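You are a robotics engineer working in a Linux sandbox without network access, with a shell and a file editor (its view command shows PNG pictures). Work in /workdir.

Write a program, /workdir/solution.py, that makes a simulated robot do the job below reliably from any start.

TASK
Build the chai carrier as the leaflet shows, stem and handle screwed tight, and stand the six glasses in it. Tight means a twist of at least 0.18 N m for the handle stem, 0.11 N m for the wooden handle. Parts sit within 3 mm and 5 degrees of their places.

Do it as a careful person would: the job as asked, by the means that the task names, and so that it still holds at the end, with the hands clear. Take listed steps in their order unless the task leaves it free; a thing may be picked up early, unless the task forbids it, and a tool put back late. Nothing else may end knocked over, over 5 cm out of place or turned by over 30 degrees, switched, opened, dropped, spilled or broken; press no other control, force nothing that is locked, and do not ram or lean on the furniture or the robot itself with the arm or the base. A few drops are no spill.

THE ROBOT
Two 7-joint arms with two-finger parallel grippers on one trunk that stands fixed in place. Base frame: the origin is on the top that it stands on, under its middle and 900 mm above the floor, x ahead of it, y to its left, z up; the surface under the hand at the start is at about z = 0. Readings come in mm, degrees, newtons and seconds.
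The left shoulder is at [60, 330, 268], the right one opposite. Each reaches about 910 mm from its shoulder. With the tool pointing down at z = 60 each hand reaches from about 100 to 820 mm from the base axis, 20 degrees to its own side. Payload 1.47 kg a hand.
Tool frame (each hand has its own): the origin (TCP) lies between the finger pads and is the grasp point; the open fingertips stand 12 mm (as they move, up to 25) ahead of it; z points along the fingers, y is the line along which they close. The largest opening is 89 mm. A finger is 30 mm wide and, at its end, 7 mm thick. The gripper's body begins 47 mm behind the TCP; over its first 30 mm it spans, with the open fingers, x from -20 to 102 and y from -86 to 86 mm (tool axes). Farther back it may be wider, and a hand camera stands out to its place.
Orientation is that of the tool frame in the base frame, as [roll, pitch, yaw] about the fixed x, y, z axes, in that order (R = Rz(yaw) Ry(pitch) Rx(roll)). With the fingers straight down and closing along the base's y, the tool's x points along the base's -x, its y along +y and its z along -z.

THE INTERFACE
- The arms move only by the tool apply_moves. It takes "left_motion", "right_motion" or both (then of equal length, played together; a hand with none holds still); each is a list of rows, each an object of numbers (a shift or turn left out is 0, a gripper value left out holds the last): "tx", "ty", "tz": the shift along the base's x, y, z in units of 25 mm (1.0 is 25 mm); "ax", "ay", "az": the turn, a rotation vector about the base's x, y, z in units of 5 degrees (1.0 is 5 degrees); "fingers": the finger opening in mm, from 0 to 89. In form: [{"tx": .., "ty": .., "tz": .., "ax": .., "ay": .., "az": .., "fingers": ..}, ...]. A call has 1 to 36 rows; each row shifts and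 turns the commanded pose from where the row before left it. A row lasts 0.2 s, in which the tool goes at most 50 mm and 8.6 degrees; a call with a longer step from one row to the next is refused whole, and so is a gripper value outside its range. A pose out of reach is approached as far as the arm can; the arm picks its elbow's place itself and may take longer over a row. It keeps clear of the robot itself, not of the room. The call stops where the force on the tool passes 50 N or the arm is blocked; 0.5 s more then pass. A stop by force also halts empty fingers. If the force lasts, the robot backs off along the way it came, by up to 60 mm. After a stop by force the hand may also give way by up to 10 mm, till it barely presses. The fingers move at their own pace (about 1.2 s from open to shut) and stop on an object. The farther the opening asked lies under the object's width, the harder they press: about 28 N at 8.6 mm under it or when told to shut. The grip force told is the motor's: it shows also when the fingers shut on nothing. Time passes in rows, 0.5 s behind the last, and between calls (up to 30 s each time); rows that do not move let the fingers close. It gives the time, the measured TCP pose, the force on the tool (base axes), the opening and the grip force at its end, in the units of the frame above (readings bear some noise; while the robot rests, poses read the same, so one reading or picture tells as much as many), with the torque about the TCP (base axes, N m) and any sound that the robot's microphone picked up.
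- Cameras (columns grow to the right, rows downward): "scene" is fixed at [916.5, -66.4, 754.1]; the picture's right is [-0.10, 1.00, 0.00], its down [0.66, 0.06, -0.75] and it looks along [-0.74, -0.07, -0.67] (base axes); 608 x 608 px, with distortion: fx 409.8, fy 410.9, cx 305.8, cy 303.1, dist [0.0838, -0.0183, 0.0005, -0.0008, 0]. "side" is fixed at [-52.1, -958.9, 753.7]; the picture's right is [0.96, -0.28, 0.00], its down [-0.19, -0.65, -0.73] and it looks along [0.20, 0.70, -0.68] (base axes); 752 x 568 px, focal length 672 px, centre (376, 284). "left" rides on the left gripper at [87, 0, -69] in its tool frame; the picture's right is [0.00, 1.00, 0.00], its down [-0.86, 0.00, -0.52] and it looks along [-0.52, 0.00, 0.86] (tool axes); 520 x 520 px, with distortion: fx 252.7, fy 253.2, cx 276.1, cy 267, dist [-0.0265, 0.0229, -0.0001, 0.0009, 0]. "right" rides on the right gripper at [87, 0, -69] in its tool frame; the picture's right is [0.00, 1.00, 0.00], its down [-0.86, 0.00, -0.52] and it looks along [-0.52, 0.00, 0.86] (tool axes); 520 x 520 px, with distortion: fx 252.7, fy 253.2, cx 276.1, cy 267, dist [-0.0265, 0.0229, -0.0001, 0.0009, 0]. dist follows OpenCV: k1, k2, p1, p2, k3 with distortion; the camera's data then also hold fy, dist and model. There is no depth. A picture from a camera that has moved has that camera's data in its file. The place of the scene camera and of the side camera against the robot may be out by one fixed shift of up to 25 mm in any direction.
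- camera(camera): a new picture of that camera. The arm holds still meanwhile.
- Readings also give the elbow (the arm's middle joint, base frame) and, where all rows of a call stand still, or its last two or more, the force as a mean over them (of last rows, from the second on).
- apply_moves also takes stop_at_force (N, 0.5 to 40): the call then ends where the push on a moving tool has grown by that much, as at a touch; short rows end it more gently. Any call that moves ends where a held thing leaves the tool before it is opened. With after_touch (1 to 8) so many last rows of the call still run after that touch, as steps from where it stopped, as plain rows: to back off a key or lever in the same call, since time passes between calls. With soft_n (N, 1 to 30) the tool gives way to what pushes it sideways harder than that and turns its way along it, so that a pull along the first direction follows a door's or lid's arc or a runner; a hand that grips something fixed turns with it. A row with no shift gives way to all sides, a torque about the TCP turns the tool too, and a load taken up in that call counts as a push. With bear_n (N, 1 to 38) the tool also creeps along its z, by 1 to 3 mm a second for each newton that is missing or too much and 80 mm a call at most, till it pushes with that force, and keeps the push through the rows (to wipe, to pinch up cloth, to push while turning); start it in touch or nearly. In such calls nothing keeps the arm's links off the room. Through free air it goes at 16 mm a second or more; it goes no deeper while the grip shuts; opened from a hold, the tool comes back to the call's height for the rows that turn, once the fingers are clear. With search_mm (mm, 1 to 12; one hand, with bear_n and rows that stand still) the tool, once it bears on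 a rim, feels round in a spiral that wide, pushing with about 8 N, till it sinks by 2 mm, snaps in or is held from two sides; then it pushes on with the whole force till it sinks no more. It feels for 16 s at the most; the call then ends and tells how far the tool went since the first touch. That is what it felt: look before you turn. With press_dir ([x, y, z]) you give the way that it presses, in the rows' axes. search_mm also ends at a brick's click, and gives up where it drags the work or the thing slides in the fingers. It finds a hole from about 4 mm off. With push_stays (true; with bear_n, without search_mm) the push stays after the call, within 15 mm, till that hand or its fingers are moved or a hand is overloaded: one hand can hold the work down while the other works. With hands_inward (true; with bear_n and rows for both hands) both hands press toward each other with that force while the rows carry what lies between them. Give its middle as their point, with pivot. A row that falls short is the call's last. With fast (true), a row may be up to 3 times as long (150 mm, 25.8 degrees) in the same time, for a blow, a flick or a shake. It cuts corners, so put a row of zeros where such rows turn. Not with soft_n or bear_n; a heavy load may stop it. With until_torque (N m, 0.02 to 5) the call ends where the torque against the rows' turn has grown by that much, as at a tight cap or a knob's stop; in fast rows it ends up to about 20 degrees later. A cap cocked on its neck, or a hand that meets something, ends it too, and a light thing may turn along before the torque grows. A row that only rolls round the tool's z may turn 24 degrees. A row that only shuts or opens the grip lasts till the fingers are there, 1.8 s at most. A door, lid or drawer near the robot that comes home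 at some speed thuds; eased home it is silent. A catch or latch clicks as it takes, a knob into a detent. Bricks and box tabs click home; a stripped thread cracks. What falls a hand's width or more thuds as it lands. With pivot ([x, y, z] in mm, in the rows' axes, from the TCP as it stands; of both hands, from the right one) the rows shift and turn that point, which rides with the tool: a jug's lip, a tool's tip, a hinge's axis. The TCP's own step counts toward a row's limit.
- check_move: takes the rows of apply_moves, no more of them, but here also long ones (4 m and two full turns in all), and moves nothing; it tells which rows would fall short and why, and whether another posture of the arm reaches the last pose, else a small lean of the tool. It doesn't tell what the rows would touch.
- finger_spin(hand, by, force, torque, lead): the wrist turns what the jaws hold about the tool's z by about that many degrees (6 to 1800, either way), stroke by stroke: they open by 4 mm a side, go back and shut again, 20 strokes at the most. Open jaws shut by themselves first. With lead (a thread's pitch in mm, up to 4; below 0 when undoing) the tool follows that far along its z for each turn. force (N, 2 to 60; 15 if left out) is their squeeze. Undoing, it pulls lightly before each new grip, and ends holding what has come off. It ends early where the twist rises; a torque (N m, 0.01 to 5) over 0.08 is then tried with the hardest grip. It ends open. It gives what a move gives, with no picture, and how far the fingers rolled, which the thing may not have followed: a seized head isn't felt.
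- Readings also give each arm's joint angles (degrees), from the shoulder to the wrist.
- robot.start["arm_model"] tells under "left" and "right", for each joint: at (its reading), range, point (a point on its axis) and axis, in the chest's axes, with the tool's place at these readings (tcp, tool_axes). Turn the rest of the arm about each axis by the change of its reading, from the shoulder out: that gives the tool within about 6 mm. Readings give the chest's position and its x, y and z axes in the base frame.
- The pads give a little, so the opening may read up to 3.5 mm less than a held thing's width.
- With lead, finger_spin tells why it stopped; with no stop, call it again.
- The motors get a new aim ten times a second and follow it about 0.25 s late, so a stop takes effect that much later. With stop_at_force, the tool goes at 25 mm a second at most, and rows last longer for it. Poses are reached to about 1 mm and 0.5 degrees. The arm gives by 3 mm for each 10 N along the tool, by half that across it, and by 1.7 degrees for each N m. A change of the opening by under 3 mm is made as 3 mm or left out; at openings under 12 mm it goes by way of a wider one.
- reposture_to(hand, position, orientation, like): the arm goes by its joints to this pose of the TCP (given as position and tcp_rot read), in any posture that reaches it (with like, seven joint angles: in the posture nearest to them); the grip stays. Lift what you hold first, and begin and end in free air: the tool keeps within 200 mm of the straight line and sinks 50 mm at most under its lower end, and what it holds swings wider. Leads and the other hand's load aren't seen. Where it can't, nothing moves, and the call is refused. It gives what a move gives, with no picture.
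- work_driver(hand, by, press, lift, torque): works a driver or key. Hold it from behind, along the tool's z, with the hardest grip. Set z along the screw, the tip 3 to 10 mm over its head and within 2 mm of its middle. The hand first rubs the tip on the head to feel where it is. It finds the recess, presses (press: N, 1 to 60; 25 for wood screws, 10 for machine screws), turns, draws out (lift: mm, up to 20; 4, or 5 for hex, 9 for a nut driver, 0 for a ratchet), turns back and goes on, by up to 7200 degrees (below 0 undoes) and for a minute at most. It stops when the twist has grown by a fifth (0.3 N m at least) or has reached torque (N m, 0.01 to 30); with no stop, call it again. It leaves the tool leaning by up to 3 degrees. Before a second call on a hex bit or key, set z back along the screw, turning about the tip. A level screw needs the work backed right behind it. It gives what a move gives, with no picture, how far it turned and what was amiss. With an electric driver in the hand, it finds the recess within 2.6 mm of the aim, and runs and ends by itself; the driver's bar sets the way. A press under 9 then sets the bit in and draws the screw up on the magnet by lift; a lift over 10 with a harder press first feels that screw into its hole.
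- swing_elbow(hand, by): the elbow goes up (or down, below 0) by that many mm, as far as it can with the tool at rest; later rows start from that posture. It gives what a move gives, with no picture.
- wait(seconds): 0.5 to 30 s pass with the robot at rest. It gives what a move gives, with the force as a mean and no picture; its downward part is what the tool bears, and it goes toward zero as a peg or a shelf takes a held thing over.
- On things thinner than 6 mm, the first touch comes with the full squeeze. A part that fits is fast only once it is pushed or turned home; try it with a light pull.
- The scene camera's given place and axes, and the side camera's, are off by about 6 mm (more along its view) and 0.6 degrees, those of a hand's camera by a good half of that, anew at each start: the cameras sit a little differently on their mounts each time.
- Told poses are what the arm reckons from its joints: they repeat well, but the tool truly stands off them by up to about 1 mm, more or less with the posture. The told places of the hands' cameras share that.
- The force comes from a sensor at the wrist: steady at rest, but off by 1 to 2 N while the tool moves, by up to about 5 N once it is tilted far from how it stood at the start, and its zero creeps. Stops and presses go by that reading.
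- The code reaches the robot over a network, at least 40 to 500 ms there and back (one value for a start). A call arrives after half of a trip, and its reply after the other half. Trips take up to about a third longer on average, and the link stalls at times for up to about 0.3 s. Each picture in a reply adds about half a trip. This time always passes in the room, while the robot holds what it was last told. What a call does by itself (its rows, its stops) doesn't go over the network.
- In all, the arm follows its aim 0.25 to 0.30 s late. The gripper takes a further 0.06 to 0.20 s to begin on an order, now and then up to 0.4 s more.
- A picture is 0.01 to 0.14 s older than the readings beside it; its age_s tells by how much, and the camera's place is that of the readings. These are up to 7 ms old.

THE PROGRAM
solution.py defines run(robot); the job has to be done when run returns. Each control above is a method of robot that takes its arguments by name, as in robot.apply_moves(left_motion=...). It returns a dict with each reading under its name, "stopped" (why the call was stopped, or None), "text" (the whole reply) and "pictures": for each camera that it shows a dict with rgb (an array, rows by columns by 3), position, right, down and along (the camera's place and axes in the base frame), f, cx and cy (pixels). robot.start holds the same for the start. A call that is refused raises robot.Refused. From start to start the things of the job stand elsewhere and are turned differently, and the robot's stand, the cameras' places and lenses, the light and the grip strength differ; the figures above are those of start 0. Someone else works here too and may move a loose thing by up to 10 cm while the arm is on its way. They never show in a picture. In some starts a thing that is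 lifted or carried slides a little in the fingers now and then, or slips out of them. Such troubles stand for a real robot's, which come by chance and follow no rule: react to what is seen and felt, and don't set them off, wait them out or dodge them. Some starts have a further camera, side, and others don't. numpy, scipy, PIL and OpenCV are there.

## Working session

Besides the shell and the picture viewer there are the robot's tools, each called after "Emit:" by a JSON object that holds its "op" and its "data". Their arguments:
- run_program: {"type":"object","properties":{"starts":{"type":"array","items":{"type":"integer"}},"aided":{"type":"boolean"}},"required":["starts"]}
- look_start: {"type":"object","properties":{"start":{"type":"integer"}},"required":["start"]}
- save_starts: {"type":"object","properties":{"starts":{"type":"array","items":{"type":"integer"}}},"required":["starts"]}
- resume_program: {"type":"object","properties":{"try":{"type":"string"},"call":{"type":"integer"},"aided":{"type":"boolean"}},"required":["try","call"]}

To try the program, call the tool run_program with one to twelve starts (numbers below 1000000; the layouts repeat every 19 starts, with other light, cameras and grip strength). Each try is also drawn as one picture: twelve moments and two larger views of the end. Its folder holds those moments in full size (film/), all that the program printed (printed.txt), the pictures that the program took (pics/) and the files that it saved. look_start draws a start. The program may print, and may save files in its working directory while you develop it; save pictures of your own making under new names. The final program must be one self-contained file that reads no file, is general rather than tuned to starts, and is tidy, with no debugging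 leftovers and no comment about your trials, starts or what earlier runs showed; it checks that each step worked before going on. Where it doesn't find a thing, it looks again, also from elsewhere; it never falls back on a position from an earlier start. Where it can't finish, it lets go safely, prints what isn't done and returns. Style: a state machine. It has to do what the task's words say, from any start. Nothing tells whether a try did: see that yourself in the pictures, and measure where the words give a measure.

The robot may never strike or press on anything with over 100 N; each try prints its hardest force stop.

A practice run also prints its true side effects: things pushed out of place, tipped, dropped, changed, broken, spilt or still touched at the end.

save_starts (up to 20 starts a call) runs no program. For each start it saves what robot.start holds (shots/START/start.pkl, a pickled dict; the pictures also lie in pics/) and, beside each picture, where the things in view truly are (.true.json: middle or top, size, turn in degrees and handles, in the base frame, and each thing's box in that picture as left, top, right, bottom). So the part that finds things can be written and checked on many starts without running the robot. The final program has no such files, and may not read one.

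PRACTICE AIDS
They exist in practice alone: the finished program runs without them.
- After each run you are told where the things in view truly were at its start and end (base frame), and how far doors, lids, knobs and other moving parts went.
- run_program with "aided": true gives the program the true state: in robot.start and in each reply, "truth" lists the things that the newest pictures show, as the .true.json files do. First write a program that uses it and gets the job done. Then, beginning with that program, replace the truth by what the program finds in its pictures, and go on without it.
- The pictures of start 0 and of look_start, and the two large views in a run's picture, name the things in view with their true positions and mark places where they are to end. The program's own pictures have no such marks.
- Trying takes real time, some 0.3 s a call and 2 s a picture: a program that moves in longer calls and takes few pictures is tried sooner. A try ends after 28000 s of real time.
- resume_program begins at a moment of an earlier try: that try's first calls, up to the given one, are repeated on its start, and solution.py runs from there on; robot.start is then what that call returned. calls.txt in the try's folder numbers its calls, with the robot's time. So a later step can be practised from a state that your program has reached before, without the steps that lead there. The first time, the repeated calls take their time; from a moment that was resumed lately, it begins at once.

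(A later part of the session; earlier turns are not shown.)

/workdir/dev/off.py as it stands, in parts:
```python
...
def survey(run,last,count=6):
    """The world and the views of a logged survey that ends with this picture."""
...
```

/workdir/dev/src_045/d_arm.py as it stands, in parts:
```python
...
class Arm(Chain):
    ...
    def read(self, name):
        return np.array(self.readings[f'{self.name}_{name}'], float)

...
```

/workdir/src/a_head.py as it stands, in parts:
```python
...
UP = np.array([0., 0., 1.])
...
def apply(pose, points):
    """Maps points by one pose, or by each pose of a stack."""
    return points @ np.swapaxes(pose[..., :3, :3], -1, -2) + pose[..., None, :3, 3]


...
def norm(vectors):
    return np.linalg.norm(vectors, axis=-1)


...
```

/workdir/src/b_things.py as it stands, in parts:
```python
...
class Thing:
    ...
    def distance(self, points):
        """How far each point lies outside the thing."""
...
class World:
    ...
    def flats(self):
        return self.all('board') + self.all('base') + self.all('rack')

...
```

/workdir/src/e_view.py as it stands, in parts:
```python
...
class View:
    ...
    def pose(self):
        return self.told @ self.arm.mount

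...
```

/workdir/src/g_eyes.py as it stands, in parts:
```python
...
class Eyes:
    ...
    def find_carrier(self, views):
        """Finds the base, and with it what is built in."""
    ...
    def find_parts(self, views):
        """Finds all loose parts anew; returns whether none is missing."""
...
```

```bash
cd /workdir; cat src/h_hands.py
```

```text
# ---------------------------------------------------------------- handling the things

PITCH = 1.25  # of both threads
ROUND_ABOUT = [shift(*1.2 * ring * way) for ring in range(5) for way in circle(6 * ring or 1)]
TURNED_ABOUT = [turn(z=angle) for angle in (0, .4, -.4, .8, -.8)] + ROUND_ABOUT[1:7]
# How far above its seat each part meets a hole or a stud, and how it feels its way in there.
ENTRIES = {'pillar': [(10, ROUND_ABOUT)], 'rack': [(22, ROUND_ABOUT), (10, TURNED_ABOUT)],
           'stem': [(16, ROUND_ABOUT)], 'handle': [(12, ROUND_ABOUT)]}


class Hands:
    """Picking, placing, inserting and screwing, each checked by sight or by feel."""

    def __init__(self, world, eyes, planner):
        self.world, self.eyes, self.planner = world, eyes, planner

    def hover(self, arm, stations):
        """Brings the hand over the first of the stations that the arm can go down to."""
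        arm.other.park()
        for station in stations[:6]:
            with suppress(Refusal):
                arm.travel(station.posture, station.hover)
                if arm.reaches(station.pose):
                    return station
            arm.barred.append(station.posture)
        raise Trouble(f'the {arm.name} hand cannot get there')

    def approach(self, arm, thing, stations, short=0):
        """Looks at a thing from above a station and comes down, or so far short; returns that pose as now seen."""
        station = self.hover(arm, stations)
        on_thing = inverse(thing.pose) @ station.pose
        view = self.eyes.look(arm)
        seen = self.eyes.follow([view], thing)
        if seen is None:
            raise Trouble(f'the {thing.kind} is not where it was')
        self.world.move(thing, seen)
        if self.eyes.newcomers(view, thing.place):
            raise Trouble(f'a glass has been moved next to the {thing.kind}')
        pose = seen @ on_thing
        if (arm.glide(shift(z=station.hover[2, 3] - pose[2, 3]) @ pose, shift(z=42) @ pose)
                or arm.glide(shift(z=short) @ pose, pace=5, stop_at_force=7)):
            arm.barred.append(station.posture)
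            if self.world.beyond(pose):
                self.world.leeway = 3
            raise Trouble(f'the hand is stopped on its way down to the {thing.kind}')
        return pose

    def grasp(self, thing, plan):
        arm, grip = plan.arm, plan.grip
        arm.move(grip.opening)
        pose = self.approach(arm, thing, plan.picks)
        x, _, z = (inverse(arm.pose) @ pose)[:3, 3]
        arm.move(0 if grip.width < 20 else grip.width - 10)
        if abs(arm.opening - grip.width) > 5:
            raise Trouble(f'the fingers have no proper grip on the {thing.kind}')
        arm.load, arm.grip, arm.hold = thing, grip, shift(x, 0, z) @ inverse(grip.pose)

    def pick(self, thing, plan):
        arm = plan.arm
        self.grasp(thing, plan)
        thing.seat = None
        clear = arm.berth(thing) @ arm.aim
        arm.move(shift(z=3) @ arm.aim, shift(z=4) @ clear, shift(z=20) @ clear, pace=6)
        arm.rise(HANDLING[thing.kind].hover)

    def carry(self, arm, targets, onto=None):
        """Brings the load over the best of the (cost, pose) targets, on the table or on a thing; returns that pose."""
        for _ in range(4):
            frame = onto.pose if onto else np.eye(4)
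            stations = self.planner.places(arm, arm.load, arm.grip._replace(pose=inverse(arm.hold)),
                                           [(cost, frame @ pose) for cost, pose in targets])
            target = self.hover(arm, stations).pose @ arm.hold
            if not arm.holds():
                raise Trouble(f'the {arm.load.kind} has left the fingers')
            if arm.load.kind == 'rack':  # it fills the camera's view
                return inverse(frame) @ target
            view = self.eyes.look(arm)
            if onto:
                self.eyes.check_carrier([view])
            if not self.eyes.newcomers(view, target[:3, 3]):
                return inverse(frame) @ target
        raise Trouble(f'no place stays free for the {arm.load.kind}')

    def release(self, arm, pose, seat=None):
        thing = arm.load
        arm.load, thing.seat = None, seat
        self.world.move(thing, pose)
        arm.move(arm.grip.opening, shift(z=24) @ arm.aim, pace=8)
        arm.rise(HANDLING[thing.kind].hover)

    def lower(self, arm, pose):
        """Lowers the load till it touches; returns how far the hand then is above its place for the pose."""
        down, posture = pose @ inverse(arm.hold), arm.posture
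        above = arm.aim[2, 3] - down[2, 3]
        if arm.glide(shift(z=above) @ down, shift(z=min(48, above)) @ down):
            arm.barred.append(posture)
            raise Trouble(f'the {arm.name} hand is stopped on its way down')
        if above < 24 or not arm.glide(shift(z=24) @ down, pace=5, stop_at_force=3):
            arm.glide(shift(z=-6) @ down, pace=2, stop_at_force=3)
        height = (arm.pose - down)[2, 3]
        if not arm.holds():
            raise Trouble(f'the {arm.load.kind} has left the fingers')
        if height > 24:
            raise Trouble(f'the {arm.load.kind} met something on its way down')
        return height

    def set_down(self, arm, pose, seat=None):
        self.lower(arm, pose)
        self.release(arm, pose, seat)

    def retake(self, arm, thing, pose):
        """Takes a thing that was just set down at a pose again, in the same grip, and lifts it a little."""
        down = pose @ inverse(arm.hold)
        arm.move(shift(z=42) @ down)
        arm.move(down, pace=5, stop_at_force=7)
        arm.move(arm.grip.width - 10)
        arm.load = thing
        arm.move(shift(z=8) @ down, pace=4)

    def gauge(self, arm, pose):
        """Touches the load down beside the pose at which it enters, to learn how far it has slid in the fingers."""
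        if arm.load.kind == 'rack':
            self.eyes.inspect(arm)
        beside = 9 * arm.aim[:3, 1]
        inward = beside @ (self.world.one('base').place - pose[:3, 3]) > 0
        slid = self.lower(arm, shift(*beside if inward else -beside) @ pose)
        if slid < -5:
            raise Trouble(f'the {arm.load.kind} finds nothing beneath it')
        if slid > 8 and arm.load.kind == 'pillar':  # in the fingertips alone it would swing aside at each touch
            arm.move(arm.grip.opening, shift(z=-slid) @ arm.aim, 0, pace=8)
            if not arm.holds():
                raise Trouble('the fingers have lost the pillar')
        else:
            arm.hold = shift(*-slid * arm.aim[2, :3]) @ arm.hold
        arm.move(shift(z=3) @ arm.aim)

    def enter(self, arm, pose, depth, offsets):
        """Pecks round about where the load goes in, so far above its pose; returns that pose as felt, or None."""
        force, torque = arm.force, arm.torque

        def touches():
            return arm.push - force[2] > 3 or norm(arm.torque - torque) > .15

        for offset in offsets:
            entry = shift(z=depth) @ pose @ offset @ inverse(arm.hold)
            arm.move(shift(z=2.5) @ entry, shift(z=-3) @ entry, pace=1.5)
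            for _ in range(4):  # a load that has sunk a little is on a bevel, which pushes it the right way
                aside = (arm.force - force)[:2]
                if touches() and (arm.pose - entry)[2, 3] < -1.1 and norm(aside) > 1:
                    arm.move(shift(*.6 * aside / norm(aside)) @ arm.aim)
            if not touches():
                return shift(z=3 - depth) @ arm.aim @ arm.hold
            arm.move(shift(z=5.5) @ arm.aim)
            if touches():
                break
        return None

    def insert(self, arm, pose):
        """Enters the load stage by stage, and anew with a wider search if that fails; returns its pose as felt."""
        stages = ENTRIES[arm.load.kind]
        for pecks in 19, 37, 61:
            self.gauge(arm, shift(z=stages[0][0]) @ pose)
            felt = pose
            for depth, offsets in stages:
                felt = None if felt is None else self.enter(arm, felt, depth, offsets[:pecks])
            if felt is not None:
                return felt
            arm.move(shift(z=40) @ arm.aim, pace=8)
        raise Trouble(f'the {arm.load.kind} does not go in')

    def push_home(self, arm, pose, seat=None):
        free = arm.push
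        arm.move(shift(z=-.8) @ pose @ inverse(arm.hold), pace=3)
        if arm.push - free > 12:
            raise Trouble(f'the {arm.load.kind} sticks on its way in')
        self.release(arm, pose, seat)

    def meet_thread(self, arm, pose):
        """Lets the load down its stud to where the thread begins, with a wiggle in case it catches on the way."""
        for _ in range(2):
            arm.glide(pose @ inverse(arm.hold), pace=1, stop_at_force=4)
            pressed = shift(z=-1.5) @ arm.aim
            arm.move(pressed, pressed @ turn(z=4), pressed)

    def put_back(self, arm):
        """Puts the load down where it came from or, if that has failed, on a free spot."""
        thing = arm.load
        arm.rise(HANDLING[thing.kind].hover, pace=10)
        spots = [] if thing.kind in PLATES else self.planner.standing_spots(thing)
        if spots and not thing.upright:
            spots += [(cost + 50, like) for cost, pose in self.planner.lying_spots(thing)
                      for like in thing.likenesses(pose)]
        targets = [(cost + 200, pose) for cost, pose in spots]
        if not (targets and thing.taken_back):
            targets += [(0, pose) for pose in thing.likenesses(arm.berth(thing) @ thing.pose)]
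        thing.taken_back = True
        pose = self.carry(arm, targets)
        if thing.kind == 'pillar' and thing.upright and 3 < pose[2, 3] < 9:  # its foot was in a hole
            self.push_home(arm, self.insert(arm, pose))
        else:
            self.set_down(arm, pose)

    def roll_out(self, thing):
        """Rolls or drags a toppled thing a little way into the open, under the closed fingertips."""
        arm, stations, way = self.planner.roll(thing)
        arm.move(0)
        pose = self.approach(arm, thing, stations, short=12)
        lead = (apply(pose, fingertip(0) * UP[None])[0] - thing.middle) @ way
        stroke, share = (48, 1) if thing.kind == 'handle' else (26 - 2 * lead, .5)
        arm.glide(shift(z=-8) @ pose, pace=3, stop_at_force=3)
        arm.move(shift(z=-1) @ arm.aim)
        arm.glide(shift(*stroke * way) @ arm.aim, pace=4, stop_at_force=12)
        arm.rise(180, pace=15)
        thing.pose = shift(*share * stroke * way) @ thing.pose

    def set_aside(self, thing, avoid=()):
        """Moves a thing to a handier spot, or else what is in the way of that."""
        for _ in range(3):
            plan = thing.kind not in ('base', 'rack') and self.planner.relay(thing, avoid)
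            if plan:
                self.pick(thing, plan)
                self.set_down(plan.arm, self.carry(plan.arm, plan.targets))
                return
            hindrance = thing.kind not in ('base', 'rack') and self.planner.hindrance(thing, self.planner.relay, avoid)
            if not hindrance:
                break
            thing, avoid = hindrance[0], [*avoid, *hindrance[1]]
        if thing.upright:
            raise Trouble(f'no grip moves the {thing.kind}')
        self.roll_out(thing)

    def make_room(self, thing, targets, leans):
        """Helps a thing that can't be taken to its targets as matters stand."""
        self.set_aside(*self.planner.hindrance(thing, self.planner.plan, targets, leans) or [thing])

    def slide_base(self, pose):
        """Takes the base by its stud and moves it just above the table."""
        base = self.world.one('base')
        targets = [(0, pose) for pose in base.likenesses(pose)]
        plan = self.planner.plan(base, targets)
        if not plan:
            return self.make_room(base, targets, LEANS)
        arm, move = plan.arm, pose @ inverse(base.pose)
        self.grasp(base, plan)
        try:
            arm.move(shift(z=6) @ arm.aim, pace=3)
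            arm.move(move @ arm.aim, pace=10)
            arm.glide(shift(z=-9) @ arm.aim, pace=2, stop_at_force=5)
        finally:
            self.release(arm, pose)

    def screw(self, arm):
        """Turns the part in the fingers down its thread, stroke by stroke, till the twist says that it is tight."""
        part, base = arm.load, self.world.one('base')
        bar, wanted = part.kind == 'handle', 1.4 * TWISTS[part.kind]
        axis, free, resumed = arm.aim[:2, 3], arm.torque[2], part.turned != 0

        def centred():
            return shift(*axis, arm.aim[2, 3]) @ tool(heading(-arm.aim[:, 0]))

        def roll(angle, twist, **options):
            before = arm.pose
            stopped = arm.glide(*rolled(arm.aim, angle, PITCH), twist=twist, **options)
            angle = (heading(before[:, 0]) - heading(arm.pose[:, 0]) + 30) % 360 - 30
            part.turned += angle
            part.seat = part.seat @ turn(z=-angle)
            part.pose = base.pose @ part.seat
            return stopped

        for _ in range(24):
            stroke = min(arm.roll_room(1) - 30, 180 if bar else 270)
            brisk = part.turned + stroke < 3 * 360 and not resumed
            if stroke > 0 and roll(stroke, 20 if brisk else 8, until_torque=.52 * wanted + .02 * bar):
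                for _ in range(10):
                    roll(3, 1)
                    if arm.torque[2] - free > wanted:
                        if part.turned < 2.5 * 360:
                            raise Trouble(f'the {part.kind} jams before it is down')
                        part.tight = True
                        return
            top = shift(z=32 * bar) @ centred()
            back = rolled(top, -180 if bar else -min(arm.roll_room(-1), 285))
            arm.move(arm.grip.opening, centred(), top, *back, shift(z=-32 * bar) @ back[-1], twist=23)
            free = arm.torque[2]
            arm.move(arm.grip.width - 10)
            if not arm.holds():
                raise Trouble(f'the fingers have lost the {part.kind}')
        raise Trouble(f'the {part.kind} does not get tight')
```

```bash
cd /workdir; cat src/i_job.py; cat dev/off.py; cat dev/raw.py; cat dev/sv.py
```

```text
# ---------------------------------------------------------------- the job

class Job:
    """The state machine. Each state does one piece of work and names the next state."""

    MOST_TROUBLES = 14
    MOST_STEPS = 90

    def __init__(self, robot):
        self.world, readings = World(), dict(robot.start)
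        self.arms = right, left = [Arm(robot, name, readings, self.world) for name in ('right', 'left')]
        right.other, left.other = left, right
        self.eyes = Eyes(robot, self.world, self.arms)
        self.planner = Planner(self.world, self.arms)
        self.hands = Hands(self.world, self.eyes, self.planner)
        self.troubles = []

    def run(self):
        state = self.survey
        for _ in range(self.MOST_STEPS):
            try:
                state = state()
            except (Trouble, np.linalg.LinAlgError) as trouble:
                self.troubles.append(str(trouble))
                state = self.recover
            if state is None:
                return
            if len(self.troubles) > self.MOST_TROUBLES:
                break
        self.give_up()

    # Helpers

    def next_step(self):
        kind = self.world.due()
        if kind in TWISTS and self.world.built(kind):
            return self.screw_tight
        return {'pillar': self.fit_part, 'rack': self.fit_part, 'stem': self.start_thread, 'glass': self.stand_glass,
                'handle': self.start_thread, None: self.verify}[kind]

    def view_from(self, arm, choices):
        """A view from the cheapest of the (cost, pose) choices that the arm reaches, as a list of one or none."""
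        costs, poses = zip(*choices)
        stations = arm.stations(poses, np.array(costs), arm.bulk(89), [], 0)
        return [self.eyes.look(arm)] if stations and self.hands.hover(arm, stations) else []

    def sweep(self, arm, x):
        """Views of the arm's side of the table from high up."""
        return [view for y in ((380, 170, -40) if arm.shoulder[1] > 0 else (-540, -330, -110))
                for view in self.view_from(arm, [(cost, shift(x, y, 380) @ tool(yaw, lean)) for cost, yaw, lean in
                                                 ((0, 0, 15), (5, 20, 15), (5, -20, 15), (10, 180, 22))])]

    def circle_base(self, arm):
        """Three views of the base with the hand turned all round."""
        x, y, _ = self.world.one('base').place
        over = shift(np.clip(x, 250, 330), np.clip(y, arm.shoulder[1] - 510, arm.shoulder[1] + 510), 240)
        stations = arm.stations([over @ tool(yaw) for yaw in range(0, 360, 15)], 0, arm.bulk(89), [], 0)
        wound = 120 * np.sign(arm.shoulder[1])
        self.hands.hover(arm, sorted(stations, key=lambda station: station.cost + .3 * abs(station.posture[6] - wound)))
        views, step = [self.eyes.look(arm)], min(arm.roll_room(1) / 2, 120)
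        for _ in range(2):
            arm.move(*rolled(arm.aim, step), twist=23)
            views.append(self.eyes.look(arm))
        return views

    def fetch(self, kind, seats, leans=LEANS):
        """Brings a loose part over one of the seats: the arm and that seat, or None if it had to make room first."""
        base = self.world.one('base')
        # The nearest part first, but those that lie flat on the table last.
        parts = sorted(self.world.loose(kind), key=lambda part: (part.middle[2] < BOARD, norm(part.place - base.place)))
        if not parts:
            raise Trouble(f'no loose {kind} was found')
        seats = [(0, pose) for seat in seats for pose in parts[0].likenesses(seat)]
        targets = [(0, base.pose @ seat) for _, seat in seats]
        ready = [part for part in parts if part.upright or kind == 'pillar']
        for part in ready:
            plan = self.planner.plan(part, targets, leans)
            if plan:
                if kind == 'rack':
                    self.hands.hover(plan.arm, plan.places)
                    self.confirm([self.eyes.look(plan.arm)])
                self.hands.pick(part, plan)
                return plan.arm, self.hands.carry(plan.arm, seats, base)
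        if ready:
            self.hands.make_room(ready[0], targets, leans)
        else:
            self.hands.set_aside(parts[0])
        return None

    def confirm(self, views, *parts):
        """Checks that the carrier is in its place and the parts in their seats; returns how far off each one is."""
        self.eyes.check_carrier(views)
        offsets = [self.eyes.offset(views, part) for part in parts]
        for part, offset in zip(parts, offsets):
            if offset is None:
                part.seat = None
                raise Trouble(f'the {part.kind} does not show in its seat')
        return offsets

    # States

    def survey(self):
        """Looks the table over with both hands, again from elsewhere if something is missing or a trouble recurs."""
        views, recurs = [], any(trouble in self.troubles[:-1] for trouble in self.troubles[-1:])
        for x in 330, 230:
            for arm in self.arms[::-1]:
                views += self.sweep(arm, x)
                self.eyes.find_carrier(views)
                if arm not in self.eyes.calibrated and self.world.all('base'):
                    views += self.circle_base(arm)
                    self.eyes.calibrate(arm, views)
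            if len(self.eyes.calibrated) == 2 and self.eyes.find_parts(views) and not recurs:
                break
        return self.next_step() if self.world.built('pillar') else self.clear_site

    def clear_site(self):
        """Sees to it that all seats on the base are in reach, and stands the stem up while there is room for that."""
        pose, in_way = self.planner.site()
        lying_stems = [stem for stem in self.world.loose('stem') if not stem.upright]
        if in_way:
            self.hands.set_aside(in_way[0], [Thing('base', pose)])
        elif not np.allclose(pose, self.world.one('base').pose, atol=.01):
            self.hands.slide_base(pose)
        elif lying_stems:
            self.hands.set_aside(lying_stems[0])
        else:
            return self.next_step()
        return self.clear_site

    def fit_part(self):
        """Sets a pillar in its hole, or the rack on the pillars once they show upright from all round."""
        kind = self.world.due()
        if kind == 'rack':
            self.confirm(self.circle_base(self.arms[0]), *self.world.built('pillar'))
        brought = self.fetch(kind, self.world.open_seats(kind))
        if brought:
            arm, seat = brought
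            part = arm.load
            self.hands.push_home(arm, self.hands.insert(arm, self.world.one('base').pose @ seat), seat)
            self.confirm([self.eyes.look(arm)], part)
        return self.next_step()

    def start_thread(self):
        """Sets the stem or the handle on its stud, so that the handle will end along the carrier."""
        kind = self.world.due()
        brought = self.fetch(kind, [seat @ turn(z=81) for seat in self.world.open_seats(kind)], leans=(0,))
        if brought:
            arm, seat = brought
            pose = self.hands.insert(arm, self.world.one('base').pose @ seat)
            self.hands.meet_thread(arm, pose)
            arm.load.seat = seat
            self.world.move(arm.load, pose)
            if norm((arm.hold @ arm.grip.pose)[:3, 3]) > 4:
                self.hands.release(arm, shift(z=5) @ pose, seat)
        return self.next_step()

    def screw_tight(self):
        part = self.world.one(self.world.due())
        arm = next((arm for arm in self.arms if arm.load is part), None)
        if arm is None:
            plan = self.planner.plan(part, [(0, pose) for pose in part.likenesses(part.pose)], leans=(0,))
            if not plan:
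                raise Trouble(f'no grip turns the {part.kind}')
            self.hands.grasp(part, plan)
            arm = plan.arm
        try:
            self.hands.screw(arm)
        finally:
            self.hands.release(arm, part.pose, part.seat)
        return self.next_step()

    def stand_glass(self):
        """Stands a glass in the rack, and sets it down anew while it shows off the middle of its hole."""
        seats = self.world.open_seats('glass')
        middle = [seat for seat in seats if seat[0, 3] == 0]
        brought = self.fetch('glass', middle or seats)
        if brought:
            arm, seat = brought
            glass, pose = arm.load, self.world.one('base').pose @ seat
            for last in False, False, True:
                self.hands.set_down(arm, pose, seat)
                offset, = self.confirm([self.eyes.look(arm)], glass)
                if last or norm(offset) < 1.5:
                    break
                self.hands.retake(arm, glass, pose)
                pose = shift(*-offset) @ pose
        return self.next_step()

    def verify(self):
        """Looks the finished carrier over and takes the hands away."""
        self.confirm([view for arm in self.arms for view in self.sweep(arm, 330)], *self.world.built('glass'))
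        for arm in self.arms:
            arm.park()
        print('The chai carrier is built and the six glasses stand in it.')

    def recover(self):
        """Frees and raises the hands after a trouble."""
        for arm in self.arms:
            if arm.load and arm.holds() and arm.load.seat is None:
                self.hands.put_back(arm)
            arm.load = None
            if arm.aim[2, 3] < 200:
                arm.glide(min(arm.opening + 10, 89), shift(z=24) @ arm.aim, pace=8)
            with suppress(Trouble):
                arm.rise(240)
        return self.survey

    def give_up(self):
        """Lets go of what the hands hold, on whatever is below, and tells what is left."""
        for arm in self.arms:
            try:
                if arm.load:
                    arm.glide(shift(z=10 - arm.aim[2, 3]) @ arm.aim, pace=5, stop_at_force=4)
                    arm.glide(arm.grip.opening)
                    arm.load = None
                arm.rise(250, pace=15)
            except Trouble as trouble:
                self.troubles.append(str(trouble))
        left = [f'{kind} ({len(self.world.open_seats(kind))})' for kind in SEATS if self.world.open_seats(kind)]
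        left += [f'tightening the {kind}' for kind in TWISTS if not any(part.tight for part in self.world.built(kind))]
        print('Not done:', ', '.join(left) or 'parking the arms')
        print('Last troubles:', '; '.join(self.troubles[-3:]))


def run(robot):
    Job(robot).run()
# offline harness: loads the source parts and makes views from saved pictures
import glob,pickle,time,sys,os
exec(''.join(open(f).read() for f in sorted(glob.glob('/workdir/src/*.py'))))
np.set_printoptions(precision=1,suppress=True,linewidth=190)
KINDS={'carrier base':'base','glass rack':'rack','brass pillar':'pillar','chai glass':'glass','handle stem':'stem','wooden handle':'handle'}
HALF={'base':39,'rack':3,'pillar':30,'glass':42.5,'handle':16,'stem':45}
def true_pose(t):
    k=KINDS[t['name']]; c=np.array(t['centre'],float)
    if t['tilt']>60 and k in('stem','pillar','glass'): return lying(k,c,t['yaw'])
    if k=='handle': return shift(*c)@turn(z=t['yaw']+90)@shift(z=-16)
    return shift(*c)@turn(z=t['yaw'])@shift(z=-HALF[k])
class FakeArm:
    def __init__(s,n): s.name=n; s.mount=np.eye(4); s.load=None
def mkview(p,arms):
    a=arms[p['arm']]; a.pose=p['tool']; a.opening=p['w']; a.load=p['load'] and Thing(p['load'],np.eye(4)); a.hold=p['hold']
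    v=View(p,a); v.p=p; v.truth=[Thing(KINDS[t['name']],true_pose(t)) for t in p['truth'] or [] if t['name'] in KINDS]; return v
def load(d,pat='p*.pkl'):
    out=[]
    for f in sorted(glob.glob(d+'/'+pat)):
        p=pickle.load(open(f,'rb')); p['tag']=os.path.basename(f)[5:-4]; p['file']=f; out.append(p)
    return out
def draw(v,things,img=None,s=2,held=False,col=(255,0,255)):
    im=cv2.resize(v.p['rgb'] if img is None else np.dstack([(img*255).astype(np.uint8)]*3),None,fx=s,fy=s,interpolation=cv2.INTER_CUBIC)
    for t in things:
        for q in v.edges(t,0,held)[1]:
            x,y=np.round((q+.5)*s-.5).astype(int); im[y:y+1+(s>2),x:x+1+(s>2)]=col
    return im
def save(ims,n=3,f='/tmp/m.png'):
    ims=list(ims)
    while len(ims)%n: ims.append(np.zeros_like(ims[0]))
    cv2.imwrite(f,np.vstack([np.hstack(ims[i:i+n]) for i in range(0,len(ims),n)])[:,:,::-1])
class Stub: pass
def rebuild(f,start=None):
    """World, arms and planner as they were at a logged picture."""
    p=pickle.load(open(glob.glob('/workdir/runs/'+f+'*.pkl')[0],'rb')); w=World()
    for k,pose,seat in p['world']:
        t=Thing(k,pose); t.seat=seat; t.tight=True; w.things.append(t)
    w.edge=max(t.place[0] for t in w.all('board'))+25
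    return (w,)+stubs(w)+(p,)
def stubs(w,s=0):
    r=Stub(); r.start=pickle.load(open(f'/workdir/shots/{s}/start.pkl','rb')); rd=dict(r.start)
    arms=[Arm(r,n,rd,w) for n in('right','left')]; arms[0].other,arms[1].other=arms[1],arms[0]
    for a in arms: rd[a.name+'_joint angles']=a.PARK
    return arms,Planner(w,arms)
def survey(run,last,count=6):
    """The world and the views of a logged survey that ends with this picture."""
    ps=[pickle.load(open(glob.glob('/workdir/runs/%s/p%03d_*'%(run,k))[0],'rb')) for k in range(last-count+1,last+1)]
    arms={n:FakeArm(n) for n in('right','left')}; arms['right'].trunk=[Thing('mast',shift())]+[Thing('column',shift(60,s*330)) for s in(-1,1)]
    for p in ps: arms[p['arm']].mount=p['mount']
    w=World()
    for k,pose,seat in ps[-1]['world']:
        t=Thing(k,pose); t.seat=seat; t.tight=True; w.things.append(t)
    w.edge=max(t.place[0] for t in w.all('board'))+25
    vs=[mkview(p,arms) for p in ps]; return w,Eyes(None,w,list(arms.values())),vs
def crops(vs,things,c,r=40,s=5):
    ims=[]
    for v in vs:
        x,y=v.project(np.array([c],float))[0].astype(int)
        if 0<x<520 and 0<y<440: im=draw(v,things,s=s); x,y=np.clip((x,y),r,520-r); ims.append(im[s*(y-r):s*(y+r),s*(x-r):s*(x+r)])
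    return ims
# views from the png+json pictures of an unlogged run; boot() repeats the first survey
exec(open('/workdir/dev/off.py').read())
import json
from PIL import Image
CAM=shift(87,0,-69); CAM[:3,:3]=Rotation.from_matrix(np.c_[(0,1,0),(-.857,0,-.515),(-.515,0,.857)]).as_matrix()
def rawview(run,n,arms,w=28):
    f=glob.glob(f'/workdir/runs/{run}/pics/{n:03d}_*.json')[0]; p=json.load(open(f)); p['rgb']=np.array(Image.open(f[:-4]+'png').convert('RGB'))
    c=shift(*p['position']); c[:3,:3]=Rotation.from_matrix(np.c_[p['right'],p['down'],p['along']]).as_matrix()
    a=arms[os.path.basename(f)[4:-5]]; a.pose=c@inverse(CAM); a.opening=w; v=View(p,a); v.p=p; return v
def boot(run):
    arms={n:FakeArm(n) for n in('right','left')}; arms['right'].trunk=[Thing('mast',shift())]+[Thing('column',shift(60,s*330)) for s in(-1,1)]
    ns=sorted({int(os.path.basename(f)[:3]) for f in glob.glob(f'/workdir/runs/{run}/pics/*.png')})[1:13]
    vs=[rawview(run,n,arms,89) for n in ns]; w=World(); e=Eyes(None,w,list(arms.values()))
    e.find_carrier(vs[:3]); e.calibrate(arms['left'],vs[:6]); e.calibrate(arms['right'],vs); print('parts',e.find_parts(vs))
    return w,e,arms
# replays the surveys of logged runs: sv.py 'GLOB' PART/OF ; prints problems and the margins between true and false sightings
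exec(open('/workdir/dev/off.py').read())
if os.environ.get('SUB'):
    a,b=os.environ['SUB'].split('=>'); src=open('/workdir/src/g_eyes.py').read(); assert a in src; exec(src.replace(a,b))
_fit=fit; OLD=lambda d:os.path.basename(d)<'032'; part,of=map(int,sys.argv[2].split('/')); G={}; B={}; E={}; n=0
for d in sorted(glob.glob('/workdir/runs/'+sys.argv[1]))[part::of]:
    fs=sorted(glob.glob(d+'/p*.pkl')); groups=[]; cur=[]
    if not fs or 'sweep' not in fs[0]: continue
    for f in fs:
        if 'sweep' in f or 'circle' in f:
            cur.append(f)
            if len(cur)==(6 if groups else 12): groups.append(cur); cur=[]
        else: cur=[]
    seen=set()
    for g in groups:
        ps=[pickle.load(open(f,'rb')) for f in g]; arms={n:FakeArm(n) for n in('right','left')}
        if not any(p['truth'] for p in ps) or (len(g)>6 and sum('circle' in f for f in g)!=6): break
        arms['right'].trunk=[Thing('mast',shift())]+[Thing('column',shift(60,s*330)) for s in(-1,1)]
        last=ps[-1]
        for p in ps: arms[p['arm']].mount=p['mount']
        w=World()
        for k,pose,seat in last['world']:
            t=Thing(k,pose); t.seat=seat; t.tight=True
            if k=='handle' and OLD(d): t.pose=pose@turn(z=90)
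            w.things.append(t)
        if not w.all('base') or w.built('handle'): continue
        vs=[mkview(p,arms) for p in ps]; e=Eyes(None,w,list(arms.values())); t0=time.time()
        T={(KINDS[t['name']],tuple(t['centre'])):t for p in ps for t in p['truth'] or [] if t['name'] in KINDS}
        key=tuple(sorted(T))
        if key in seen: continue
        seen.add(key); n+=1
        if len(g)>6:
            try: e.calibrate(arms['left'],vs); e.calibrate(arms['right'],vs)
            except Trouble as t: print(d[-12:],t); break
        e.find_carrier(vs); S=[]
        def fit(*a,**k): s=_fit(*a,**k); S.append((Thing(a[0].kind,s.pose),s,k or len(a)>3)); return s
        ok=e.find_parts(vs); fit=_fit; out=[]
        miss=lambda t:min([norm(t.middle-u['centre']) for (k,_),u in T.items() if k==t.kind]+[999])
        for t in w.things:
            if t.kind in COUNTS and t.seat is None and miss(t)<999:
                if miss(t)>5: out.append('%s%s miss %.0f'%(t.kind,t.middle.round(),miss(t)))
                else: E.setdefault(t.kind,[]).append(miss(t)); G.setdefault(t.kind,[]).append(max([s.score for u,s,_ in S if u.kind==t.kind and norm(u.middle-t.middle)<.01]+[0]))
        for t,s,other in S:
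            if not other and t.kind in COUNTS and s.seen>.6 and 8<miss(t)<999 and not collides(t,[u for u in w.things if u.kind==t.kind]): B.setdefault(t.kind,[]).append(s.score)
        if out or not ok: print(d[-12:],g[0][-14:-10],ok,out,flush=True)
print(n,'surveys')
for k in G: print(k,'err %.1f/%.1f'%(np.mean(E[k]),max(E[k])),'good',np.percentile(G[k],[0,5,50]).round(2).tolist(),'bad',np.sort(B.get(k,[0]))[-3:].round(2).tolist())
```

```bash
cd /workdir; ls -t /tmp/*.py | head -8; ls -t dev/*.py | head -8; ls runs | tail -20; cat dev/x_prop.py; cat /tmp/ed.py
```

```text
/tmp/a.py
/tmp/b.py
/tmp/e1.py
/tmp/dry2.py
/tmp/g9.py
/tmp/g8.py
/tmp/g7.py
/tmp/g6.py
dev/off.py
dev/fo.py
dev/x_prop.py
dev/raw.py
dev/probe.py
dev/final_045.py
dev/seat.py
dev/dry.py
045_start421
045_start422
045_start423
046_start412
047_start412
048_start412
049_start405
050_start405
051_start262
051_start263
051_start264
051_start265
051_start266
051_start267
052_start262
052_start264
052_start267
052_start268
052_start269
052_start270
# ---- fault injection: props pillars on edges, lets others slide in a leaning grip
ST={'n':0,'slide':0}
def _rng(arm):
    if 'rng' not in ST:
        R=arm.robot.start; ST['rng']=np.random.default_rng(int(abs(R['left_position'][0]*977+R['left_position'][1]*131+R['right_position'][0]*53))); ST['todo']=list(ST['rng'].permutation(['board','base','slide','slide']))
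    return ST['rng']
_plan=Planner.plan
def _pl(s,thing,targets,leans=LEANS):
    rng=_rng(s.arms[0]); ST['now']=None
    if thing.kind=='pillar' and thing.upright and thing.place[2]<9 and ST['todo']:
        ST['now']=ST['todo'].pop()
        if ST['now']=='slide': return _plan(s,thing,targets,(rng.choice([30,-30,30,15]),)) or _plan(s,thing,targets,leans)
        return _plan(s,thing,targets,(0,)) or _plan(s,thing,targets,leans)
    return _plan(s,thing,targets,leans)
Planner.plan=_pl
_appr=Hands.approach
def _ap(s,arm,thing,stations,short=0):
    pose=_appr(s,arm,thing,stations,short)
    if thing.kind=='pillar' and ST.get('now')=='slide':
        d=ST['rng'].uniform(9,20); log('DROP: slide %.0f'%d,'lean %.0f'%np.degrees(np.arccos(-pose[2,2]))); arm.move(shift(z=d)@arm.aim); pose=shift(z=d)@pose; ST['now']=None
    return pose
Hands.approach=_ap
_pick=Hands.pick
def _pk(s,thing,plan):
    mode=ST.get('now'); _pick(s,thing,plan); arm=plan.arm; rng=ST['rng']
    if thing.kind=='pillar' and mode in('board','base'):
        base=s.world.one('base'); ST['now']=None
        for _ in range(30):
            if mode=='board': edge=thing.place*(1,1,0)+(-24,rng.uniform(-30,30),0); n=0
            else:
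                k=rng.integers(4); n=heading(base.pose[:,0])+90*k+180; u=rng.uniform(-.7,.7); edge=apply(base.pose@turn(z=90*k),np.array([[(130,84)[k%2],u*(84,130)[k%2],0]]))[0]
            a=n+rng.uniform(-40,40); foot=shift(*edge)@turn(z=a)@shift(-rng.uniform(18,36),0,1.5)@turn(y=14)
            st=s.planner.places(arm,thing,arm.grip,[(0,foot),(0,foot@turn(z=180))])
            if st and st[0].cost<60: break
        else: return
        st=s.hover(arm,st); s.lower(arm,st.pose@arm.hold); log('DROP pillar against',mode,foot[:3,3]); arm.load=None; arm.glide(30); arm.glide(30,30,30); arm.rise(200)
        raise Trouble('injected drop')
Hands.pick=_pk
def _n(s):
    if s.arms[0].readings['clock']>1300 or s.world.built('rack'): return None
    return _next(s)
Job.next_step=_n
import sys
def sub(f,a,b):
    p='/workdir/src/'+f; s=open(p).read()
    assert s.count(a)==1,(f,s.count(a),a[:60]); open(p,'w').write(s.replace(a,b))
```

```bash
cd /workdir; cat /tmp/a.py; echo ------; cat /tmp/b.py
```

```text
exec(open('/workdir/dev/off.py').read())
for run,last,n,c in ('052_start262',39,12,(254,39,13)),('052_start268',45,12,(200,-184,13)),('052_start268',39,6,(200,-184,13)),('052_start267',34,12,(266,76,12)),('051_start262',33,6,(255,38,13)),('051_start262',40,6,(255,38,13)),('051_start265',37,6,(404,-141,13)),('051_start265',46,6,(404,-141,13)),('051_start262',23,6,(397,-298,19)),('051_start263',25,6,(393,-332,18)),('051_start267',28,6,(392,-236,17)),('051_start267',28,6,(303,96,7)),('052_start264',27,6,(335,-522,15)):
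    w,e,vs=survey(run,last,n); e.find_carrier(vs); t0=time.time(); ok=e.find_parts(vs)
    t=min(w.loose('pillar'),key=lambda t:norm(t.middle-c)); print(run,ok,t.middle-c,t.pose[:3,2].round(2).tolist(),'%.2f'%fit(t,vs,()).score,'%.1fs'%(time.time()-t0))
------
exec(open('/workdir/dev/off.py').read())
R=[]
for d in sorted(glob.glob('/workdir/runs/'+sys.argv[1])):
    fs=[f for f in sorted(glob.glob(d+'/p*circle_base.pkl'))][6:]
    for f in fs[2::3]:
        k=int(os.path.basename(f)[1:4]); w,e,vs=survey(d.split('/')[-1],k,3); e.follow_carrier(vs)
        for t in w.built('pillar'):
            us=[v for v in vs if v.shows(t)>.5]; s=fit(t,us,(3,2,2),(2,2,0,0,0,0)).score; l=e.lying_contrast(us,t.place+17*UP); R.append((round(l/s,2),round(s,2),len(us)))
print(len(R),sorted(R)[-6:])
```

```bash
cd /workdir; export OMP_NUM_THREADS=1 OPENBLAS_NUM_THREADS=1; cat > /tmp/c.py <<'E'
exec(open('/workdir/dev/off.py').read())
_fit=fit
for run,last,n,c in ('052_start262',39,12,(254,39,13)),('052_start268',45,12,(200,-184,13)),('052_start268',39,6,(200,-184,13)),('052_start267',34,12,(266,76,12)),('051_start262',33,6,(255,38,13)),('051_start265',37,6,(404,-141,13)),('051_start262',23,6,(397,-298,19)),('051_start263',25,6,(393,-332,18)),('051_start267',28,6,(392,-236,17)),('051_start267',28,6,(303,96,7)),('052_start264',27,6,(335,-522,15)):
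    w,e,vs=survey(run,last,n); e.find_carrier(vs); S=[]
    def fit(*a,**k): s=_fit(*a,**k); S.append((Thing(a[0].kind,s.pose),s)); return s
    e.find_parts(vs); fit=_fit; print(run,c)
    for t,s in sorted([x for x in S if x[0].kind=='pillar' and norm(x[0].middle-c)<25],key=lambda x:-x[1].score)[:5]:
        ax=apply(t.pose,np.linspace(10,50,21)[:,None]*UP); gap=min(f.distance(ax).min() for f in w.flats())-7; g2=min(f.distance(apply(t.pose,t.points)).min() for f in w.flats())
        print('   ',t.middle-c,'tilt %.0f'%np.degrees(np.arcsin(abs(t.pose[2,2]))),'%.2f'%s.score,'gap %.1f %.1f'%(gap,g2))
E
python /tmp/c.py
```

```text
052_start262 (254, 39, 13)
    [-0.4 -2.7  7.1] tilt 34 0.59 gap 7.3 9.5
    [-0.4 -0.8  3.7] tilt 26 0.58 gap 3.1 3.2
    [-0.6  2.2  0.1] tilt 18 0.55 gap -0.7 2.5
    [-1.3  1.6  7.1] tilt 34 0.52 gap 0.4 -3.1
    [-1.2  2.6  3.7] tilt 26 0.52 gap -0.0 -3.8
052_start268 (200, -184, 13)
    [ 4.4 -0.2  3.7] tilt 26 0.50 gap 2.2 3.2
    [-1.4  0.6  0.1] tilt 18 0.48 gap 0.1 2.5
    [4.9 0.5 7.1] tilt 34 0.48 gap 6.9 9.5
    [-3.6  1.3  0.1] tilt 18 0.42 gap 1.9 -1.8
    [-3.8  2.1  3.7] tilt 26 0.40 gap 3.2 -0.4
052_start268 (200, -184, 13)
    [ 3.3 -0.3  0.1] tilt 18 0.56 gap -3.4 -0.9
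    [ 5.8 -0.3  3.7] tilt 26 0.48 gap 1.5 3.2
    [5.3 1.  7.1] tilt 34 0.39 gap 6.6 9.5
    [-3.5  1.3  0.1] tilt 18 0.33 gap 1.9 -1.8
    [-4.5  2.1  3.7] tilt 26 0.28 gap 3.9 0.3
052_start267 (266, 76, 12)
    [ 0.1 -3.3  8.1] tilt 34 0.54 gap 10.0 10.2
    [-0.1 -1.   4.7] tilt 26 0.54 gap 5.9 6.5
    [-0.4  1.9  1.1] tilt 18 0.51 gap 4.3 2.6
    [-0.   3.1 -5. ] tilt 0 0.49 gap 4.2 0.5
    [-1.6  2.   8.1] tilt 34 0.48 gap 7.0 3.8
051_start262 (255, 38, 13)
    [ 0.9 -3.5  7.1] tilt 34 0.47 gap 6.2 9.5
    [ 0.9 -3.4  3.7] tilt 26 0.47 gap 1.4 3.2
    [ 1.3 -5.6  0.1] tilt 18 0.43 gap -5.0 -3.4
    [ 1.3 -6.8  0.1] tilt 18 0.42 gap -11.8 -7.6
    [ 1.2 -4.7  3.7] tilt 26 0.41 gap -8.6 -7.2
051_start265 (404, -141, 13)
    [-7.6  0.   0.1] tilt 18 0.54 gap -5.0 -3.4
    [-6.6 -0.4  3.7] tilt 26 0.53 gap 0.9 3.2
    [-2.9 -0.   0.1] tilt 18 0.50 gap -3.6 -1.4
    [-8.  -0.1  7.1] tilt 34 0.46 gap 4.8 9.5
    [-12.4   0.    3.7] tilt 26 0.45 gap -1.6 3.2
051_start262 (397, -298, 19)
    [ 3.8 -1.4  1.1] tilt 34 0.63 gap -1.6 9.5
    [ 2.9 -1.   1.1] tilt 34 0.63 gap -1.1 9.5
    [ 3.6 -2.  -2.3] tilt 26 0.61 gap -4.5 3.2
    [ 1.5 -1.1 -2.3] tilt 26 0.60 gap -3.6 3.2
    [ 5.1 -4.7 -5.9] tilt 18 0.52 gap -8.4 -3.4
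051_start263 (393, -332, 18)
    [-0.1 -0.4  2.1] tilt 34 0.62 gap 1.9 9.5
    [ 1.9 -0.7  2.1] tilt 34 0.61 gap 0.9 9.5
    [ 1.9 -0.6 -1.3] tilt 26 0.57 gap -2.7 3.2
    [-1.7 -0.1 -1.3] tilt 26 0.57 gap -1.2 3.2
    [-3.8  0.3  2.1] tilt 34 0.54 gap 4.1 9.5
051_start267 (392, -236, 17)
    [ 1.1 -1.4 -0.3] tilt 26 0.65 gap -1.5 3.2
    [ 3.7 -1.5 -0.3] tilt 26 0.63 gap -2.6 3.2
    [ 4.3 -1.3  3.1] tilt 34 0.60 gap 0.8 9.5
    [ 5.7 -1.8  3.1] tilt 34 0.60 gap 0.1 9.5
    [-0.8 -1.3 -3.9] tilt 18 0.53 gap -5.6 -3.4
051_start267 (303, 96, 7)
    [ 1.9 -4.2  0. ] tilt 0 0.45 gap 18.7 15.0
    [  3.7 -14.3   6.1] tilt 18 0.38 gap 9.6 6.2
    [  2.9 -14.5   9.7] tilt 26 0.37 gap 12.3 12.1
    [  5.4 -16.1   0. ] tilt 0 0.36 gap 6.9 3.1
    [  2.2 -13.7  13.1] tilt 34 0.34 gap 13.0 9.8
052_start264 (335, -522, 15)
    [ 1.7 -1.   1.7] tilt 26 0.73 gap 0.5 3.2
    [ 1.3 -2.2 -1.9] tilt 18 0.69 gap -4.7 -3.4
    [ 3.8 -1.3  5.1] tilt 34 0.63 gap 3.6 9.5
    [ 6.3 -3.7  1.7] tilt 26 0.62 gap -1.6 3.2
    [ 8.9 -4.   5.1] tilt 34 0.54 gap 0.7 9.5
```

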